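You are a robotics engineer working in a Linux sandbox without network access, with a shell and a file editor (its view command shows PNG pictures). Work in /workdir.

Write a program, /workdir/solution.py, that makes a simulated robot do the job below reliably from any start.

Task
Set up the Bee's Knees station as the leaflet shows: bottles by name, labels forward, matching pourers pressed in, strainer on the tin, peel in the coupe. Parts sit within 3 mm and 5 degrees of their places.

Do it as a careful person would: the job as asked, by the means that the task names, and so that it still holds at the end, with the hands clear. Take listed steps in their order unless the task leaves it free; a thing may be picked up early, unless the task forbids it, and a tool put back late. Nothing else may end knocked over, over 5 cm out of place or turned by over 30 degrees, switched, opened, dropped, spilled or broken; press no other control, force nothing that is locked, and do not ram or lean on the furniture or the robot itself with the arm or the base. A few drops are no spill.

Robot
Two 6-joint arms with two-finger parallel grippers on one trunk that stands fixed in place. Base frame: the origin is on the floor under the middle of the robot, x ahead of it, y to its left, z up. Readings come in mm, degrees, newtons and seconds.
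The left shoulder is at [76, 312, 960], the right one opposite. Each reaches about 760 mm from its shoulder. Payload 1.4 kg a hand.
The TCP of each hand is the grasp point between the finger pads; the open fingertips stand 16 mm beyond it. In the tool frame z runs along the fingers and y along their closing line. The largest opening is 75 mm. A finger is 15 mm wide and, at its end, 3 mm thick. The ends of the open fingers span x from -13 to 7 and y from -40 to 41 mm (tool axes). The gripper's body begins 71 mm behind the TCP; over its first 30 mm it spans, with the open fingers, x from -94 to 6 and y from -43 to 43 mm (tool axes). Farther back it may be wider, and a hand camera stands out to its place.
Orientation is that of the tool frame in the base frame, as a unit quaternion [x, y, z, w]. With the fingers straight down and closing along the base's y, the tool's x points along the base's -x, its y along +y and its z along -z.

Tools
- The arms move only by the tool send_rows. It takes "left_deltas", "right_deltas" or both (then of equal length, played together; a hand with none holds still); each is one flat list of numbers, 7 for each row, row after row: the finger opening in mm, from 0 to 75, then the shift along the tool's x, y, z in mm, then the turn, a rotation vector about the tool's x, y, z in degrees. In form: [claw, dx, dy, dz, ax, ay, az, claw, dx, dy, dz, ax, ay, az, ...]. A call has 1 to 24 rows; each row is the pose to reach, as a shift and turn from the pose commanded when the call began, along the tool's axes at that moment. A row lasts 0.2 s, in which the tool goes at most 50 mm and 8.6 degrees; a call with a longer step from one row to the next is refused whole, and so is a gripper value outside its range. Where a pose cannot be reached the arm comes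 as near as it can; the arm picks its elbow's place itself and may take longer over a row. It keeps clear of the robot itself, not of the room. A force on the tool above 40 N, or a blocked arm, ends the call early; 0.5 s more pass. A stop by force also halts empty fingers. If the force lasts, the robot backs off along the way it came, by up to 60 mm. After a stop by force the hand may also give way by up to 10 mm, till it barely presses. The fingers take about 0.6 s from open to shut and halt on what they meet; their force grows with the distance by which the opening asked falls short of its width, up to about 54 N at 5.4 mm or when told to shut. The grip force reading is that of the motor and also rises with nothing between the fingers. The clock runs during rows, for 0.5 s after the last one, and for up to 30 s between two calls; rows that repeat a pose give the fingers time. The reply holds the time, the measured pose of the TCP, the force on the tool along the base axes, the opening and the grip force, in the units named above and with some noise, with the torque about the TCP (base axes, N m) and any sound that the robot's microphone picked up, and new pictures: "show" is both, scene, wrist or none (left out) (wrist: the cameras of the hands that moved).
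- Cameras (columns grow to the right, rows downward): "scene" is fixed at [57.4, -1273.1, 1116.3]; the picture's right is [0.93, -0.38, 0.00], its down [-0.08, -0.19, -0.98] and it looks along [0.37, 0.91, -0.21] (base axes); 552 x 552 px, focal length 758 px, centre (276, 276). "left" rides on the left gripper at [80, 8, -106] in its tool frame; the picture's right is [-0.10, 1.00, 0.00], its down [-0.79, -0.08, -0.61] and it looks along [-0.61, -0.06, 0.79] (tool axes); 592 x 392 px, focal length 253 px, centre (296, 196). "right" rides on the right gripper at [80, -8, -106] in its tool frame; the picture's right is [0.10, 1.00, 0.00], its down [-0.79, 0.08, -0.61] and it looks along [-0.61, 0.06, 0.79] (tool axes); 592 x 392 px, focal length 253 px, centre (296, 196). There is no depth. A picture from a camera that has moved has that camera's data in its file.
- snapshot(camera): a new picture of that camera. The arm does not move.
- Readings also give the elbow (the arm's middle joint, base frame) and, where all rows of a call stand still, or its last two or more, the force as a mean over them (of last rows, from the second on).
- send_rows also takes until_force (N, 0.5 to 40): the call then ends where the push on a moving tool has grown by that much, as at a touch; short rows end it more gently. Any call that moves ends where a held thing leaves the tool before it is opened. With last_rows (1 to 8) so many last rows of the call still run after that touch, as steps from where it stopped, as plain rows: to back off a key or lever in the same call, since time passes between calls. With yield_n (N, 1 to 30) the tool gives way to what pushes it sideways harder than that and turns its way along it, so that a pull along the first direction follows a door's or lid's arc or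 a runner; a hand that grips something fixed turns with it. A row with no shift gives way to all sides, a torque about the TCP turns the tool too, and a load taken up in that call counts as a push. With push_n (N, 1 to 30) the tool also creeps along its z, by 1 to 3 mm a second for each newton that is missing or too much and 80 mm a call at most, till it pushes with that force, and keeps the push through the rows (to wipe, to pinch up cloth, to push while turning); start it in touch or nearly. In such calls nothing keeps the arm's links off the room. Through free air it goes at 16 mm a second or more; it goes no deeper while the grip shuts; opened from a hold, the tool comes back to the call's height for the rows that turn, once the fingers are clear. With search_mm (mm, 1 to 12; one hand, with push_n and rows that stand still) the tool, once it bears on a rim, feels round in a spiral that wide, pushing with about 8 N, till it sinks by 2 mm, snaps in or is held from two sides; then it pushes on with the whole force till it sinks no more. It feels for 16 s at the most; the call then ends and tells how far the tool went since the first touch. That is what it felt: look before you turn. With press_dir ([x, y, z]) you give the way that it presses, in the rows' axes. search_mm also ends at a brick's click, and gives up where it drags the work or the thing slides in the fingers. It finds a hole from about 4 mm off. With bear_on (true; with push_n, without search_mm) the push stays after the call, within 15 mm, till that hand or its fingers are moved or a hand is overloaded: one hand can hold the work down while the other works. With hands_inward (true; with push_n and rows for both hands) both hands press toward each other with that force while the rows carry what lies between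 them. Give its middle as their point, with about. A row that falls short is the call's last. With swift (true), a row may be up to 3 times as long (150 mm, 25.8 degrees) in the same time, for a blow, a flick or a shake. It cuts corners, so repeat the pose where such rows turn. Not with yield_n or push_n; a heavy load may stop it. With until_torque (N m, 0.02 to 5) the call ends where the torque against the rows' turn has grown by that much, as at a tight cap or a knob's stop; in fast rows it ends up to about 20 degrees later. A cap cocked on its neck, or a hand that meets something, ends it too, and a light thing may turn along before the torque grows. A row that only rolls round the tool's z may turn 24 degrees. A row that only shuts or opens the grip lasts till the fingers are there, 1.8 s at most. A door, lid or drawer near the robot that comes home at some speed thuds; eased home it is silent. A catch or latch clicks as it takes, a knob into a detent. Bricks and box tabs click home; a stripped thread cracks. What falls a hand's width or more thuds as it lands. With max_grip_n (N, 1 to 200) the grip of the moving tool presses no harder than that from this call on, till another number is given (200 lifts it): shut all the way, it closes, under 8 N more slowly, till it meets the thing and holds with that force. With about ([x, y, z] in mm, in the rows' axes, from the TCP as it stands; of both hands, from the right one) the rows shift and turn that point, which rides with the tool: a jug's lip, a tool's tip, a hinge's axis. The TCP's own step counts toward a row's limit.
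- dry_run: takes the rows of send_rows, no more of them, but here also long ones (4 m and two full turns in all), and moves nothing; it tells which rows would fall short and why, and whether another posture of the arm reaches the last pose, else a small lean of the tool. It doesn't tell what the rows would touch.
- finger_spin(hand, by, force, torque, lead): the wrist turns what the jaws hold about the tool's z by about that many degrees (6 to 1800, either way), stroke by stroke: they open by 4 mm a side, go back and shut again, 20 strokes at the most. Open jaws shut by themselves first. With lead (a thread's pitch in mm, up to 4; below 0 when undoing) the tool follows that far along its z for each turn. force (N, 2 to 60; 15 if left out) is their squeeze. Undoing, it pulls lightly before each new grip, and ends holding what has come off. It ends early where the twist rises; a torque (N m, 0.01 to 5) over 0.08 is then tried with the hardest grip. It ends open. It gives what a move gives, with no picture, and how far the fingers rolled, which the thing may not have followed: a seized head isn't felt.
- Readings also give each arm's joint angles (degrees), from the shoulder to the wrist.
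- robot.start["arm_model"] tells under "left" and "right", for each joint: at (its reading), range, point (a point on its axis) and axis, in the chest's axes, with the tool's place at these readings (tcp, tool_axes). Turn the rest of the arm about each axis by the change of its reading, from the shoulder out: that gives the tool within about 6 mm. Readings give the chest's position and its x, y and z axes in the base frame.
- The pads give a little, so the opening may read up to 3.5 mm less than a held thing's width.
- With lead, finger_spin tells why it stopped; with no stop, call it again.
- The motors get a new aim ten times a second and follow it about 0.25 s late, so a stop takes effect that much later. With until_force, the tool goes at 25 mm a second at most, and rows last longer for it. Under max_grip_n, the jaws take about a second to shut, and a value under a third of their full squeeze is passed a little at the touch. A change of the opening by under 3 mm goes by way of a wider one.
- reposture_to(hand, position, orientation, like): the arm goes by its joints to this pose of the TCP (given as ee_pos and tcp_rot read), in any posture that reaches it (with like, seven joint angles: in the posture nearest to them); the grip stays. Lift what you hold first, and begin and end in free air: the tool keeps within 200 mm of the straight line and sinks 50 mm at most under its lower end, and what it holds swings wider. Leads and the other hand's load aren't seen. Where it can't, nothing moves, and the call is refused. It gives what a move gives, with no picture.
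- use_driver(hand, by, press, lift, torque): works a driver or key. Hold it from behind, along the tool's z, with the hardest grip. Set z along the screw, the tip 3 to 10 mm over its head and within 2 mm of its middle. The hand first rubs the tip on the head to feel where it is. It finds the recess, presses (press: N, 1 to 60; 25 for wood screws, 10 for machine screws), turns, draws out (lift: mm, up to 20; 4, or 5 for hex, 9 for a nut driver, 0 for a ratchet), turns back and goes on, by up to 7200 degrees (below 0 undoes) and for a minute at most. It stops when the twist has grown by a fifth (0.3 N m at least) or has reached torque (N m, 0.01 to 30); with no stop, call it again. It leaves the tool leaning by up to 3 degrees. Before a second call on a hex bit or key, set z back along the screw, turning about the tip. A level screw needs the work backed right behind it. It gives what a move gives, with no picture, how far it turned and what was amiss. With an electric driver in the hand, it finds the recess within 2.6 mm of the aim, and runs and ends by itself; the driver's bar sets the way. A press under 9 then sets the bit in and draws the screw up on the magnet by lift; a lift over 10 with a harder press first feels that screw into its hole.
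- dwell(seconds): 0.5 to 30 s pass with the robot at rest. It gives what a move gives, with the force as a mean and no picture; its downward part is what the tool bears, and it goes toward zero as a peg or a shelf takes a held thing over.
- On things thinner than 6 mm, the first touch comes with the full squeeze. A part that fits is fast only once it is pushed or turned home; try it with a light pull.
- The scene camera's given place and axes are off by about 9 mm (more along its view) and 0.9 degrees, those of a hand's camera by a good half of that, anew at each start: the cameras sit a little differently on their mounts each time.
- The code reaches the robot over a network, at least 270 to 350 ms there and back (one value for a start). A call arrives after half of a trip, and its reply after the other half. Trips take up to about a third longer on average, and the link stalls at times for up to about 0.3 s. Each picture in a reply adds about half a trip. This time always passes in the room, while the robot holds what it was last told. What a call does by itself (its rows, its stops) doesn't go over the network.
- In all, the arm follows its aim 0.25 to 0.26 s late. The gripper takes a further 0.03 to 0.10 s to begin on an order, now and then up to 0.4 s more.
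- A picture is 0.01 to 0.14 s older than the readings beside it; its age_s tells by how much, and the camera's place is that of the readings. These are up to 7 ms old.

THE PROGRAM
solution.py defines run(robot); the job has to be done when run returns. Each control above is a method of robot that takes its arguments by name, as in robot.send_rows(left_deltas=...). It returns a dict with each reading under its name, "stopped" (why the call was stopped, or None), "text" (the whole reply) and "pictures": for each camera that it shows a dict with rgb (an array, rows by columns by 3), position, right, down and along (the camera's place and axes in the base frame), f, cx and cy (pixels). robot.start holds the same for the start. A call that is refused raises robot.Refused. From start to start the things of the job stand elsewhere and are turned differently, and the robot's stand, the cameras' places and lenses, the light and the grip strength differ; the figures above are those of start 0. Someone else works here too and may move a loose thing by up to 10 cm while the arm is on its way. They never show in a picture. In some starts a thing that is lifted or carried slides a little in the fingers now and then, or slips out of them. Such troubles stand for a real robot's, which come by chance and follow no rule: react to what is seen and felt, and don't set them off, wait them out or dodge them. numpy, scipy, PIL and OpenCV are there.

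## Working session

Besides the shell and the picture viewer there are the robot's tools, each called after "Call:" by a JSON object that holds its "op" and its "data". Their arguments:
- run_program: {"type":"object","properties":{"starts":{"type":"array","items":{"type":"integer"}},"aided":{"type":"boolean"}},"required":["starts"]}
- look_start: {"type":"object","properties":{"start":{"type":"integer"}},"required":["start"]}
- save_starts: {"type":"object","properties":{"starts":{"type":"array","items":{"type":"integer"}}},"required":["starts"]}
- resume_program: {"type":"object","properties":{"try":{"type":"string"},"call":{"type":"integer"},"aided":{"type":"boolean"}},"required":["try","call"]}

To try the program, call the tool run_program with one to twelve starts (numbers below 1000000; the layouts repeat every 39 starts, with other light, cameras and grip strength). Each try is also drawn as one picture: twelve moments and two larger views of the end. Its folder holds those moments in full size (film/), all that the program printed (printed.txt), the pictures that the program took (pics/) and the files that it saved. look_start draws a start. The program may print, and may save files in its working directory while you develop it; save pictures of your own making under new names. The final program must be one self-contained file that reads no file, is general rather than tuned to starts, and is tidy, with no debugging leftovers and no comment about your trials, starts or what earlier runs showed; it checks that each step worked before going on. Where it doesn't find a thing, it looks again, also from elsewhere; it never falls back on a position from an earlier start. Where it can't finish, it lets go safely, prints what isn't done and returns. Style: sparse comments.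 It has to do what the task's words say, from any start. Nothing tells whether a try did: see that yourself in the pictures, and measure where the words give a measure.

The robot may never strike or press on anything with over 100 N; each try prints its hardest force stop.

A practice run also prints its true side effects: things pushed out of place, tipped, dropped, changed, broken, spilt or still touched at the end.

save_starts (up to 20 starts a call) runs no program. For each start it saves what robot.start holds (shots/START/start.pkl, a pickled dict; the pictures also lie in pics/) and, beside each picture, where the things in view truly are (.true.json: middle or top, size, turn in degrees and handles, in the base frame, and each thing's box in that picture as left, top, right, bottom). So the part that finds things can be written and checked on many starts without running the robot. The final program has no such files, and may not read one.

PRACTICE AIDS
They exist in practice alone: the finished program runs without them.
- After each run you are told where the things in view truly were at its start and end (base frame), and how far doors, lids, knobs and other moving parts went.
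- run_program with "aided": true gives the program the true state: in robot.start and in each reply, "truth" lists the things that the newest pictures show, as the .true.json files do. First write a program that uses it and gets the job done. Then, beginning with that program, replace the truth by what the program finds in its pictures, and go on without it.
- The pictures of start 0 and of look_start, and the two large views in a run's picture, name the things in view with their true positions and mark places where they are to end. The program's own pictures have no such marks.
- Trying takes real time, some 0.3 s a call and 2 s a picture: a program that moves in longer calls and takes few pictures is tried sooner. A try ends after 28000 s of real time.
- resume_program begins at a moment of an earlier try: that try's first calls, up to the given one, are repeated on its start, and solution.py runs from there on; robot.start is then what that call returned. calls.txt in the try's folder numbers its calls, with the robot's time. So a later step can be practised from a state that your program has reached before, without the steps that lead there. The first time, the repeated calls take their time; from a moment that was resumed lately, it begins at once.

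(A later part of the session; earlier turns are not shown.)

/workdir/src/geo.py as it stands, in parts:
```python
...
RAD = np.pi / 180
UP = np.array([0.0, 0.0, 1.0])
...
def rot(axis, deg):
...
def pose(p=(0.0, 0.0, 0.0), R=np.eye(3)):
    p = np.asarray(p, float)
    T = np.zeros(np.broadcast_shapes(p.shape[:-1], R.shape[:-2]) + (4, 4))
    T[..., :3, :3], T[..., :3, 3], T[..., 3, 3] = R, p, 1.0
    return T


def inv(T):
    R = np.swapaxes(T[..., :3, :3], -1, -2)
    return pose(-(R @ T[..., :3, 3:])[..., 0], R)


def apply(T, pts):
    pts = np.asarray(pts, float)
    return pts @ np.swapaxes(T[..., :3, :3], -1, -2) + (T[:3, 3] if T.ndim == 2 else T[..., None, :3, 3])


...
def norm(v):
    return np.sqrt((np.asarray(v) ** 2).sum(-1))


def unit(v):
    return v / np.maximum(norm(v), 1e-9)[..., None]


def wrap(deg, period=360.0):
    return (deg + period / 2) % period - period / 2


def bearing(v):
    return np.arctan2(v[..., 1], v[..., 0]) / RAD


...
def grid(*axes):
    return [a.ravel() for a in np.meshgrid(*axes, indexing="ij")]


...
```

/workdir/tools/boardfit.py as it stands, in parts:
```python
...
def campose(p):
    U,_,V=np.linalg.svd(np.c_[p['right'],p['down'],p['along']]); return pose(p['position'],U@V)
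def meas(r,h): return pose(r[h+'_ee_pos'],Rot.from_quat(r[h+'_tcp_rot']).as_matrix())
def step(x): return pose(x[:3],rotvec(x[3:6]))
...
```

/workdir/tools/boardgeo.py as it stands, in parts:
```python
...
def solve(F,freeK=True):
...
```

```bash
cd /workdir
cat > src/shapes.py <<'E'
from geo import *
# ---------------------------------------------------------------- shapes

ANY, LIGHTER = np.zeros(3), np.ones(3) / 3


def edge_rows(points, normals, contrast=ANY, weight=1.0):
    """Edge points: place, normal of the sight plane, colour change along it (zero for any), weight."""
    n = len(points)
    return np.c_[points, unit(normals), np.broadcast_to(contrast, (n, 3)), np.broadcast_to(weight, n)]


def crease(curve, eye, contrast=ANY, weight=1.0, facing=(-2, 2), radius=0.0):
    """Edges of a curve where it faces the eye that much; with a radius, one side of a tube around it."""
    P, along, out = curve
    ray = unit(eye - P)
    m = unit(np.cross(along, ray))
    m *= np.where((m * out).sum(1) < 0, -1.0, 1.0)[:, None]
    face = (ray * out).sum(1)
    return edge_rows(P + np.reshape(radius, (-1, 1)) * m, m, contrast, weight)[(face > facing[0]) & (face < facing[1])]


def tube(curve, eye, radius, weight=1.0):
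    return np.vstack([crease(curve, eye, ANY, weight, radius=s * radius) for s in (1, -1)])


def squircle(angle, p):
    """Support distance and point, at a normal's angle, of a unit section that is round for p = 2, square for 1."""
    u = np.stack([np.cos(angle), np.sin(angle)], -1)
    p = np.broadcast_to(p, np.shape(angle))[..., None]
    s = (np.abs(u) ** p).sum(-1, keepdims=True) ** (1 / p)
    return s[..., 0], np.sign(u) * (np.abs(u) / s) ** (p - 1)


def ring(r, z, n=32, centre=(0, 0), p=2.0, inward=False):
    a = (np.arange(n) + 0.5) * 2 * np.pi / n
    u = np.c_[np.cos(a), np.sin(a), np.zeros(n)]
    out = unit(np.sign(u) * np.abs(u) ** (1 / (p - 1)))
    P = np.c_[r * squircle(bearing(out) * RAD, p)[1] + centre, np.full(n, z)]
    return P, np.cross(UP, out), -out if inward else out


def strokes(corners, normal=UP, step=8.0, closed=True):
    """Points along a polygon that runs counterclockwise about the normal."""
    corners, parts = np.array(corners, float), []
    for a, b in zip(corners, np.roll(corners, -1, 0) if closed else corners[1:]):
        n = max(2, round(norm(b - a) / step))
        parts.append(np.c_[a + np.outer((np.arange(n) + 0.7) / (n + 0.4), b - a), np.tile(unit(b - a), (n, 1))])
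    parts = np.vstack(parts)
    return parts[:, :3], parts[:, 3:], np.cross(parts[:, 3:], normal)


def oblong(x, y, a, b, z, step=8.0, inward=False):
    return strokes([(x - a, y - b, z), (x + a, y - b, z), (x + a, y + b, z), (x - a, y + b, z)],
                   -UP if inward else UP, step)


def contour(profile, heights, eye, contrast=ANY, weight=1.0):
    """Silhouette of a turned profile of rows (r, z) or (r, z, p)."""
    profile, z = np.array(profile, float), np.tile(heights, 2).astype(float)
    side = np.repeat([1.0, -1.0], len(heights))

    def section(angle, at):
        r = np.interp(at, profile[:, 1], profile[:, 0])
        s, xy = squircle(angle, np.interp(at, profile[:, 1], profile[:, 2]) if profile.shape[1] > 2 else 2.0)
        return r * s, r[:, None] * xy

    toward = bearing(eye) * RAD
    angle = toward + side * np.pi / 2
    for _ in range(3 if profile.shape[1] > 2 else 1):
        high, low = section(angle, z + 1)[0], section(angle, z - 1)[0]
        slope = (high - low) / 2
        cos = ((high + low) / 2 + slope * (eye[2] - z)) / max(norm(eye[:2]), 1e-3)
        angle = toward + side * np.arccos(np.clip(cos, -1, 1))
    rows = edge_rows(np.c_[section(angle, z)[1], z], np.c_[np.cos(angle), np.sin(angle), -slope], contrast, weight)
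    return rows[np.abs(cos) < 0.9]


def box_gap(p, centre, half):
    d = np.abs(p - centre) - half
    return norm(np.maximum(d, 0)) + np.minimum(d.max(-1), 0)


class Turned:
    """Signed distance to an outline of rows (r, z) that is turned about z."""

    def __init__(self, outline):
        inside = np.zeros((800, 300), np.uint8)
        cv2.fillPoly(inside, [np.int32(np.round((np.array(outline)[:, :2] + (0, 100)) * 2))], 1)
        self.table = (cv2.distanceTransform(1 - inside, cv2.DIST_L2, 0)
                      - cv2.distanceTransform(inside, cv2.DIST_L2, 0)) / 2

    def __call__(self, p):
        r, z = np.hypot(p[..., 0], p[..., 1]) * 2 + 0.5, p[..., 2] * 2 + 200.5
        return self.table[np.clip(z, 0, 799).astype(int), np.minimum(r, 299).astype(int)]


def hollow(profile, wall, floor):
    return [(0, 0)] + profile + [(r - wall, z) for r, z in profile[::-1] if z > floor] + [(0, floor)]


class Shape:
    """A rigid part; its origin is the middle of its foot. It gives edges(eye) and gap(points)."""
    bounds = ((0, 0, 0), (0, 0, 0))
    round = False
    glass = False

    def __init__(self):
        low, high = np.array(self.bounds, float)
        self.middle, self.half = (low + high) / 2, (high - low) / 2
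        self.skin_points = None

    def skin(self):
        """Points all over the surface."""
        if self.skin_points is None:
            p = np.stack(grid(*[np.arange(a, b + 0.1, 1.5) for a, b in zip(*self.bounds)]), 1)
            p = p[np.abs(self.gap(p)) < 1.0]
            p = p[np.argsort(-norm(p - self.middle))]
            self.skin_points = p[np.unique(np.floor(p / 13), axis=0, return_index=True)[1]]
        return self.skin_points


class Board(Shape):
    bounds = ((-150, -100, 0), (150, 100, 24))
    TOP, FLOOR, BACK, FRONT, PLATES = 24.0, 10.0, 56.0, -50.0, 12.0
    COLUMNS, RADII = (-95.0, 0.0, 95.0), (30.1, 21.3, 35.3)
    INKS = ((0.6, -0.6, 0.0), (-0.3, -0.4, 0.5), (-0.6, 0.0, 0.4))

    def __init__(self):
        super().__init__()
        top = oblong(0, 0, 150, 100, self.TOP, 12)
        self.curves = [(top, LIGHTER, 1.0, (-2, 0)), (top, -LIGHTER, 1.0, (0.15, 2)),
                       (oblong(0, 0, 150, 100, 0, 12), LIGHTER, 0.7, (0.15, 2))]
        for z, contrast, weight in ((self.TOP, -LIGHTER, 1.0), (self.FLOOR, LIGHTER, 0.4)):
            walls = [oblong(x, self.BACK, 27.5, 27.5, z, 9, True) for x in self.COLUMNS]
            walls += [ring(r, z, 24, (x, self.FRONT), inward=True) for x, r in zip(self.COLUMNS, self.RADII)]
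            self.curves.append(([np.vstack(w) for w in zip(*walls)], contrast, weight, (0.3, 2)))
        self.curves += [(oblong(x, self.PLATES, 34.2, 8.9, self.TOP, 10), ink, 0.6, (-2, 2))
                        for x, ink in zip(self.COLUMNS, self.INKS)]

    def edges(self, eye):
        return np.vstack([crease(curve, eye, *rest) for curve, *rest in self.curves])

    def gap(self, p):
        i = np.clip(np.round(p[..., 0] / 95) + 1, 0, 2).astype(int)
        x = p[..., 0] - np.take(self.COLUMNS, i)
        pocket = np.minimum(np.maximum(np.abs(x), np.abs(p[..., 1] - self.BACK)) - 27.5,
                            np.hypot(x, p[..., 1] - self.FRONT) - np.take(self.RADII, i))
        return np.maximum(box_gap(p, self.middle, self.half), -np.maximum(pocket, self.FLOOR - p[..., 2]))


class Holder(Shape):
    bounds = ((-25, -95, 0), (25, 95, 24))
    HOLES, SEAT = (-70.0, 0.0, 70.0), 6.0

    def edges(self, eye):
        return np.vstack([crease(oblong(0, 0, 25, 95, 24), eye, LIGHTER, facing=(-2, 0)),
                          crease(oblong(0, 0, 25, 95, 0), eye, LIGHTER, facing=(0, 2))])

    def gap(self, p):
        hole = np.hypot(p[..., 0], wrap(p[..., 1], 70.0)) - 10.5
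        return np.maximum(box_gap(p, self.middle, self.half), -hole)


class Leaflet(Shape):
    bounds = ((-210, -97, 0), (210, 97, 266))
    FACE = pose([0, -96, 3], rot("x", 62))

    def edges(self, eye):
        def on_face(corners, **how):
            return strokes(apply(self.FACE, corners), self.FACE[:3, 2], 14, **how)
        sides = [on_face(c, closed=False) for c in ([(210, 0, 0), (210, 297, 0), (-210, 297, 0), (-210, 0, 0)],
                                                    [(-210, 0, 0), (210, 0, 0)])]
        return np.vstack([crease(sides[0], eye), crease(sides[1], eye, -LIGHTER)])

    def gap(self, p):
        face = apply(inv(self.FACE), p)[..., 2]
        back = (p[..., 1] - 97 + 0.19 * p[..., 2]) * 0.98
        return np.maximum(box_gap(p, self.middle, self.half), np.maximum(face, back))


class Bottle(Shape):
    bounds = ((-27, -27, 0), (27, 27, 170))
    glass = True
    HEIGHT, FACE = 170.0, 26.4
    LABEL = (17.0, 30.0, 55.5, 74.0)
    PROFILE = [(26.0, 0, 1.25), (26.0, 85, 1.25), (24.8, 97, 1.33), (21.0, 112, 1.55), (16.5, 125, 1.85),
               (13.8, 136, 2.0), (12.8, 146, 2.0), (12.8, 163, 2.0), (14.0, 166, 2.0), (14.0, 170, 2.0)]
    LIQUID = (24.0, 80.0)
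    LIP = (11.8, 168.0, 2.2)
    turned = Turned([(0, 0, 0)] + PROFILE + [(0, 170, 0)])

    def __init__(self, ink):
        super().__init__()
        self.ink = np.array(ink)
        self.labelled = False

    def edges(self, eye):
        rows = [contour(self.PROFILE, np.arange(8, 84, 5), eye),
                contour(self.PROFILE, np.arange(90, 162, 6), eye, weight=0.6),
                tube(ring(*self.LIP[:2], 20), eye, self.LIP[2], 0.8),
                crease(ring(*self.LIQUID, 32, p=1.25), eye, weight=0.4),
                crease(ring(25.0, 0.7, 32, p=1.25), eye, weight=0.4, facing=(0.1, 2))]
        if self.labelled and unit(eye - (0, -self.FACE, 52))[1] < -0.25:
            a, low, mid, high = self.LABEL
            y, out = -self.FACE, (0, -1, 0)
            frame = strokes([(-a, y, low), (a, y, low), (a, y, high), (-a, y, high)], out, 4)
            band = strokes([(-a, y, mid), (a, y, mid)], out, 4, False)
            rows += [crease(frame, eye, weight=2.0), crease(band, eye, self.ink, 2.0)]
        return np.vstack(rows)

    def gap(self, p):
        x, y = np.abs(p[..., 0]) + 1e-6, np.abs(p[..., 1])
        n = np.interp(p[..., 2], (85, 130), (5, 2))
        return self.turned(np.stack([(x ** n + y ** n) ** (1 / n), 0 * x, p[..., 2]], -1))


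class Pourer(Shape):
    bounds = ((-18, -15, 0), (15, 15, 83))
    PLUG = 18.0
    PROFILE = [(8.0, 0), (9.6, 17.9), (15.0, 18), (15.0, 30), (10.0, 34)]
    SPOUT = np.array([(0, 34, 4.6), (0, 44, 4.5), (-1.0, 52, 4.3), (-3.6, 62, 3.9), (-8.0, 72, 3.4), (-14.0, 81.5, 2.9)])
    turned = Turned([(0, 0)] + PROFILE + [(0, 34)])

    def spout(self, z):
        x, height, r = self.SPOUT.T
        return np.stack([np.interp(z, height, x), 0 * z, z], -1), np.interp(z, height, r)

    def edges(self, eye):
        z = np.arange(38, 81, 2.5)
        P, r = self.spout(z)
        along = unit(self.spout(z + 1)[0] - self.spout(z - 1)[0])
        across = np.tile(norm(np.cross(along, unit(eye - P))) > 0.3, 2)
        low, high = self.PROFILE[2:4]
        return np.vstack([tube((P, along, np.cross(along, eye - P)), eye, r)[across],
                          contour(self.PROFILE, [3, 6, 9, 12, 15], eye, LIGHTER, 0.6),
                          contour(self.PROFILE, np.arange(20, 29, 2), eye, weight=1.5),
                          crease(ring(*low, 28), eye, facing=(-2 if eye[2] < 10 else 0.05, 2)),
                          crease(ring(*high, 28), eye, facing=(-2, 0)),
                          crease(ring(*high, 28), eye, weight=0.4, facing=(0, 2)),
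                          crease(ring(*self.PROFILE[0], 12), eye, weight=0.6, facing=(0.2, 2))])

    def gap(self, p):
        centre, r = self.spout(np.clip(p[..., 2], 34, 81))
        return np.minimum(self.turned(p), norm(p - centre) - r)


class Tin(Shape):
    bounds = ((-38, -38, 0), (38, 38, 120))
    round = True
    PROFILE = [(28.0, 0), (37.0, 120)]
    RIM = (36.8, 119.0, 1.0)
    gap = Turned([(0, 0)] + PROFILE + [(36, 120), (27, 2), (0, 2)])

    def edges(self, eye):
        return np.vstack([contour(self.PROFILE, np.arange(5, 116, 6), eye), tube(ring(*self.RIM[:2]), eye, self.RIM[2], 0.7),
                          crease(ring(*self.PROFILE[0]), eye, facing=(0.15, 2))])


class Jigger(Shape):
    bounds = ((-24, -24, 0), (24, 24, 93))
    round = True
    PROFILE = [(20.0, 0), (9.0, 35), (9.0, 42), (23.0, 92)]
    RIM = (22.7, 91.8, 0.8)
    gap = Turned([(0, 0)] + PROFILE + [(22, 92), (8, 44), (0, 44)])

    def edges(self, eye):
        return np.vstack([contour(self.PROFILE, np.r_[3:33:4, 46:90:4], eye), tube(ring(*self.RIM[:2], 24), eye, self.RIM[2], 0.7),
                          crease(ring(*self.PROFILE[0], 24), eye, facing=(-0.1, 2))])


class Coupe(Shape):
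    bounds = ((-45, -45, 0), (45, 45, 118))
    round = glass = True
    PROFILE = [(34.0, 0), (34.0, 2), (10.0, 7), (5.0, 15), (5.0, 56), (8.0, 62), (20.0, 70), (32.0, 80),
               (40.0, 92), (44.0, 105), (44.5, 118)]
    RIM = (43.2, 117.0, 1.3)
    FLOOR = 68.0
    gap = Turned(hollow(PROFILE, 3, FLOOR))

    def edges(self, eye):
        return np.vstack([tube(ring(*self.RIM[:2], 40), eye, self.RIM[2]),
                          contour(self.PROFILE, np.r_[18:56:5, 72:114:4], eye, weight=0.5),
                          crease(ring(self.PROFILE[0][0], 1.0), eye, weight=0.5)])


class Strainer(Shape):
    bounds = ((-36, -47, 0), (110, 47, 12))
    DISC, TOP = 34.0, 11.5
    HANDLE = [(36, -8), (100, -9), (108, -5), (108, 5), (100, 9), (36, 8)]
    EAR = (120.0, 36.0, 50.0, 6.0)

    def edges(self, eye):
        disc = ring(self.DISC, self.TOP, 48)
        turn, near, far, half = self.EAR
        a = np.abs(bearing(disc[0]))
        ear = np.array([(near, -half, self.TOP), (far, -half, self.TOP), (far, half, self.TOP), (near, half, self.TOP)])
        curves = [[c[(a > 18) & (np.abs(a - turn) > 14)] for c in disc],
                  strokes([(x, y, self.TOP) for x, y in self.HANDLE], step=5, closed=False)]
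        curves += [strokes(ear @ rot("z", s * turn).T, step=4, closed=False) for s in (1, -1)]
        return np.vstack([crease(c, eye) for c in curves])

    def gap(self, p):
        ear = np.stack([p[..., 0], np.abs(p[..., 1]), p[..., 2]], -1) @ rot("z", self.EAR[0])
        disc = box_gap(np.stack([np.hypot(p[..., 0], p[..., 1]), p[..., 2]], -1), (0, 5.7), (self.DISC, 5.7))
        return np.minimum(disc, np.minimum(box_gap(p, (70, 0, 10.6), (40, 9, 1)), box_gap(ear, (40, 0, 10.6), (10, 6, 1))))


class Dish(Shape):
    bounds = ((-32, -32, 0), (32, 32, 8))
    round = True
    RIM, FLOOR = (31.7, 7.5), 3.5
    gap = Turned([(0, 0), (24, 0), (32, 6), (32, 8), (22, FLOOR), (0, FLOOR)])

    def edges(self, eye):
        return crease(ring(*self.RIM, 40), eye, (0, -0.3, -0.7))


class Peel(Shape):
    """A strip wound about x."""
    bounds = ((-16, -8, 0), (16, 8, 16))
    WIND = (8.0, 12.0, 3.5, 270.0, 0.0)

    def edges(self, eye):
        r, reach, half, sweep, phase = self.WIND
        u = np.linspace(-0.97, 0.97, 36)
        a = (sweep * u + phase) * RAD
        along = unit(np.c_[np.full(len(u), reach / (sweep * RAD)), r * np.cos(a), -r * np.sin(a)])
        P = np.c_[reach * u, r * np.sin(a), 8 + r * np.cos(a)]
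        outside = (np.c_[0 * a, np.sin(a), np.cos(a)] * unit(eye - P)).sum(1)
        sides = [np.tile((s, 0.0, 0.0), (len(u), 1)) for s in (1, -1)]
        return np.vstack([crease((P + half * out, along, out), eye, (-0.35, -0.25, 0.6), np.where(outside > 0, 1.0, 0.4))
                          for out in sides])

    def gap(self, p):
        return box_gap(np.stack([p[..., 0], np.hypot(p[..., 1], p[..., 2] - 8)], -1), (0, 7.7), (15.5, 0.3))
E
python3 - <<'E'
import sys;sys.path.insert(0,'/workdir/tools')
import boardfit as bf,pickle
from geo import *
np.set_printoptions(suppress=True,precision=1,linewidth=200)
L=pickle.load(open('/workdir/runs/005_start4/log.pkl','rb'))
# triangulate hand-picked finger corners from two openings (75, 25), left hand mirrored to right
for h,oy,pts in (('right',427,[(-1,(361,492),(1385,498)),(-1,(185,645),(1253,660)),(-1,(93,760),(1201,772)),(-1,(265,678),(1346,688)),(1,(597,512),(1471,506)),(1,(780,695),(1612,683)),(1,(820,748),(1637,742)),(1,(693,705),(1516,698)),(1,(718,744),(1531,738)),(-1,(470,746),(1558,750))]),
  ('left',0,[(1,(582,70),(1458,76)),(1,(797,297),(1611,306)),(1,(660,233),(1493,240)),(-1,(367,88),(1381,83)),(-1,(208,262),(1261,259)),(-1,(192,293),(1249,288)),(-1,(296,258),(1350,250)),(-1,(276,289),(1339,283))])):
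    M=inv(bf.meas(L[0][1],h))@bf.campose(L[0][1]['pictures'][h]);print(M.round(4)[:3].tolist())
    M=M@bf.step(np.array([-1.2,-1.7,8.8,.5,-.3,0] if h=='right' else [-.4,-3.6,-4.1,.1,.2,.2]))
    for s,a,b in pts:
        A=np.zeros((3,3));B=np.zeros(3)
        for (u,v),w in ((a,75),((b[0]-947,b[1]),25)):
            d=unit(M[:3,:3]@[(u/1.6-296)/252.7,((v-oy+200)/1.6-196)/252.7,1]);Q=np.eye(3)-np.outer(d,d)
            A+=Q;B+=Q@(M[:3,3]-[0,s*w/2,0])
        print(h,s,np.linalg.solve(A,B)*[1,s,1])
E
```

```text
[[0.0978, -0.7869, -0.6093, 79.0158], [0.9952, 0.0765, 0.0609, -9.1331], [-0.0013, -0.6124, 0.7906, -105.1113]]
right -1 [ 4.8  2.8 16.9]
right -1 [  1.1  25.7 -44.3]
right -1 [  3.2  26.  -67.8]
right -1 [  5.1   5.2 -52.7]
right 1 [ 4.   1.  17.8]
right 1 [  4.   24.2 -48.3]
right 1 [  5.2  23.7 -60.6]
right 1 [  4.9   2.8 -53. ]
right 1 [  5.    4.  -60.7]
right -1 [  4.7 -33.5 -62.8]
[[-0.0985, -0.7866, -0.6095, 80.5109], [0.9951, -0.0792, -0.0586, 6.741], [-0.0022, -0.6123, 0.7906, -105.9651]]
left 1 [ 7.6  0.8 14.9]
left 1 [  5.   23.8 -67.8]
left 1 [  6.9   3.2 -52.8]
left -1 [ 6.2  2.3 17.3]
left -1 [  8.7  24.  -54.4]
left -1 [  6.6  25.6 -60.3]
left -1 [  7.2   4.2 -53.2]
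left -1 [  8.5   5.1 -61.7]
```

```bash
cd /workdir; ls; cat src/geo.py
```

```text
pics
runs
shots
solution.py
src
start0
tools
v
"""Sets up the Bee's Knees station in the leaflet's order. Lengths are in mm, angles in degrees."""
import itertools

import cv2
import numpy as np
from scipy import ndimage, signal
from scipy.spatial.transform import Rotation as Rot

RNG = np.random.default_rng(0)
RAD = np.pi / 180
UP = np.array([0.0, 0.0, 1.0])
DOWN = np.diag([-1.0, 1.0, -1.0])
TABLE = 740.0


class Trouble(Exception):
    """A step did not work out."""


# ---------------------------------------------------------------- poses

def rot(axis, deg):
    a = np.asarray(deg, float) * RAD
    i, j, k = {"x": (1, 2, 0), "y": (2, 0, 1), "z": (0, 1, 2)}[axis]
    R = np.zeros(a.shape + (3, 3))
    R[..., i, i] = R[..., j, j] = np.cos(a)
    R[..., j, i], R[..., i, j], R[..., k, k] = np.sin(a), -np.sin(a), 1.0
    return R


def rotvec(v):
    return Rot.from_rotvec(v, degrees=True).as_matrix()


def logrot(R):
    return Rot.from_matrix(R).as_rotvec(degrees=True)


def pose(p=(0.0, 0.0, 0.0), R=np.eye(3)):
    p = np.asarray(p, float)
    T = np.zeros(np.broadcast_shapes(p.shape[:-1], R.shape[:-2]) + (4, 4))
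    T[..., :3, :3], T[..., :3, 3], T[..., 3, 3] = R, p, 1.0
    return T


def inv(T):
    R = np.swapaxes(T[..., :3, :3], -1, -2)
    return pose(-(R @ T[..., :3, 3:])[..., 0], R)


def apply(T, pts):
    pts = np.asarray(pts, float)
    return pts @ np.swapaxes(T[..., :3, :3], -1, -2) + (T[:3, 3] if T.ndim == 2 else T[..., None, :3, 3])


def nudge(T, x):
    """Shifts a pose and turns it about its own origin, both along the base axes."""
    return pose(T[:3, 3] + x[..., :3], rotvec(x[..., 3:]) @ T[:3, :3])


def offset(A, B):
    """The nudge that leads from A to B."""
    return np.concatenate([B[..., :3, 3] - A[..., :3, 3],
                           logrot(B[..., :3, :3] @ np.swapaxes(A[..., :3, :3], -1, -2))], -1)


def raised(T, dz):
    return pose([0, 0, dz]) @ T


def norm(v):
    return np.sqrt((np.asarray(v) ** 2).sum(-1))


def unit(v):
    return v / np.maximum(norm(v), 1e-9)[..., None]


def wrap(deg, period=360.0):
    return (deg + period / 2) % period - period / 2


def bearing(v):
    return np.arctan2(v[..., 1], v[..., 0]) / RAD


def yaw_of(T):
    return bearing(T[..., :3, 0])


def lean_of(T):
    return np.arccos(np.clip(T[..., 2, 2], -1, 1)) / RAD


def aim(yaw, tilt=0.0, bank=0.0):
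    """Fingers down, then raised by tilt toward the heading yaw and banked to its left."""
    return rot("z", yaw) @ rot("x", bank) @ rot("y", -np.asarray(tilt)) @ DOWN


def grid(*axes):
    return [a.ravel() for a in np.meshgrid(*axes, indexing="ij")]


def spread(*sigmas):
    return np.diag(np.square(sigmas) + 1e-6)


# ---------------------------------------------------------------- kinematics

SIDE = {"left": 1.0, "right": -1.0}
UPPER, FORE, FORE_BEND = 264.0, np.hypot(245.0, 60.0), np.arctan2(60.0, 245.0)
LOW = np.array([-148.0, -88.0, 2.0, -88.0, -88.0, -118.0])
HIGH = np.array([148.0, 118.0, 175.0, 88.0, 88.0, 118.0])
CHAIN = (((0, 0, 0), "z", 0), ((20, 0, 0), "y", 0), ((0, 0, 264), "y", 90),
         ((245, 0, 60), "y", 90), ((0, 0, -74), "x", 0), ((0, 0, -35.3), "z", 0))
FLANGE = pose([-44, 0, -131], DOWN)
MASSES = ((1, 1.5, (0, 0, 132)), (2, 1.0, (122, 0, 50)), (3, 0.45, (20, 0, -50)),
          (4, 0.35, (0, 0, 0)), (5, 0.7, (-10, 0, -30)))


def shoulder(hand):
    return np.array([60.0, 300.0 * SIDE[hand], 960.0])


def links(hand, q):
    """The frames of the six links and of the tool."""
    T, out = pose(shoulder(hand)), []
    for j, (p, axis, zero) in enumerate(CHAIN):
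        T = T @ pose(p, rot(axis, q[..., j] - zero))
        out.append(T)
    return out + [T @ FLANGE]


def ik(hand, T):
    """Joint angles for tool poses, and the room that is left to the joints' ends and to full stretch."""
    R = T[..., :3, :3]
    w = T[..., :3, 3] - 166.3 * R[..., 2] - 44.0 * R[..., 0] - shoulder(hand)
    a = np.arctan2(w[..., 1], w[..., 0])
    M = rot("z", -a / RAD) @ R @ DOWN
    pitch = np.arctan2(M[..., 0, 2], M[..., 2, 2])
    bend = -np.arcsin(np.clip(M[..., 1, 2], -1, 1))
    roll = np.arctan2(M[..., 1, 0], M[..., 1, 1])
    r = np.hypot(w[..., 0], w[..., 1]) + 74.0 * np.sin(pitch) - 20.0
    z = w[..., 2] + 74.0 * np.cos(pitch)
    d = np.hypot(r, z)
    knee = np.arccos(np.clip((d * d - UPPER ** 2 - FORE ** 2) / (2 * UPPER * FORE), -1, 1))
    q2 = np.arctan2(r, z) - np.arctan2(FORE * np.sin(knee), UPPER + FORE * np.cos(knee))
    q3 = knee + FORE_BEND
    q = np.stack([a, q2, q3, pitch + np.pi - q2 - q3, bend, roll], -1) / RAD
    return q, np.minimum(np.minimum(q - LOW, HIGH - q).min(-1), (UPPER + FORE - d) / 2)


def gravity_torque(hand, q, load):
    frames, torque = links(hand, q), np.zeros(q.shape)
    for k, mass, centre in MASSES + ((6, load, (0, 0, 0)),):
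        p = (frames[k] @ np.append(centre, 1.0))[..., :3]
        for j in range(1, min(k, 5) + 1):
            axis, lever = frames[j][..., :3, "xyz".index(CHAIN[j][1])], p - frames[j][..., :3, 3]
            torque[..., j] += 9.81e-3 * mass * (axis[..., 1] * lever[..., 0] - axis[..., 0] * lever[..., 1])
    return torque
```

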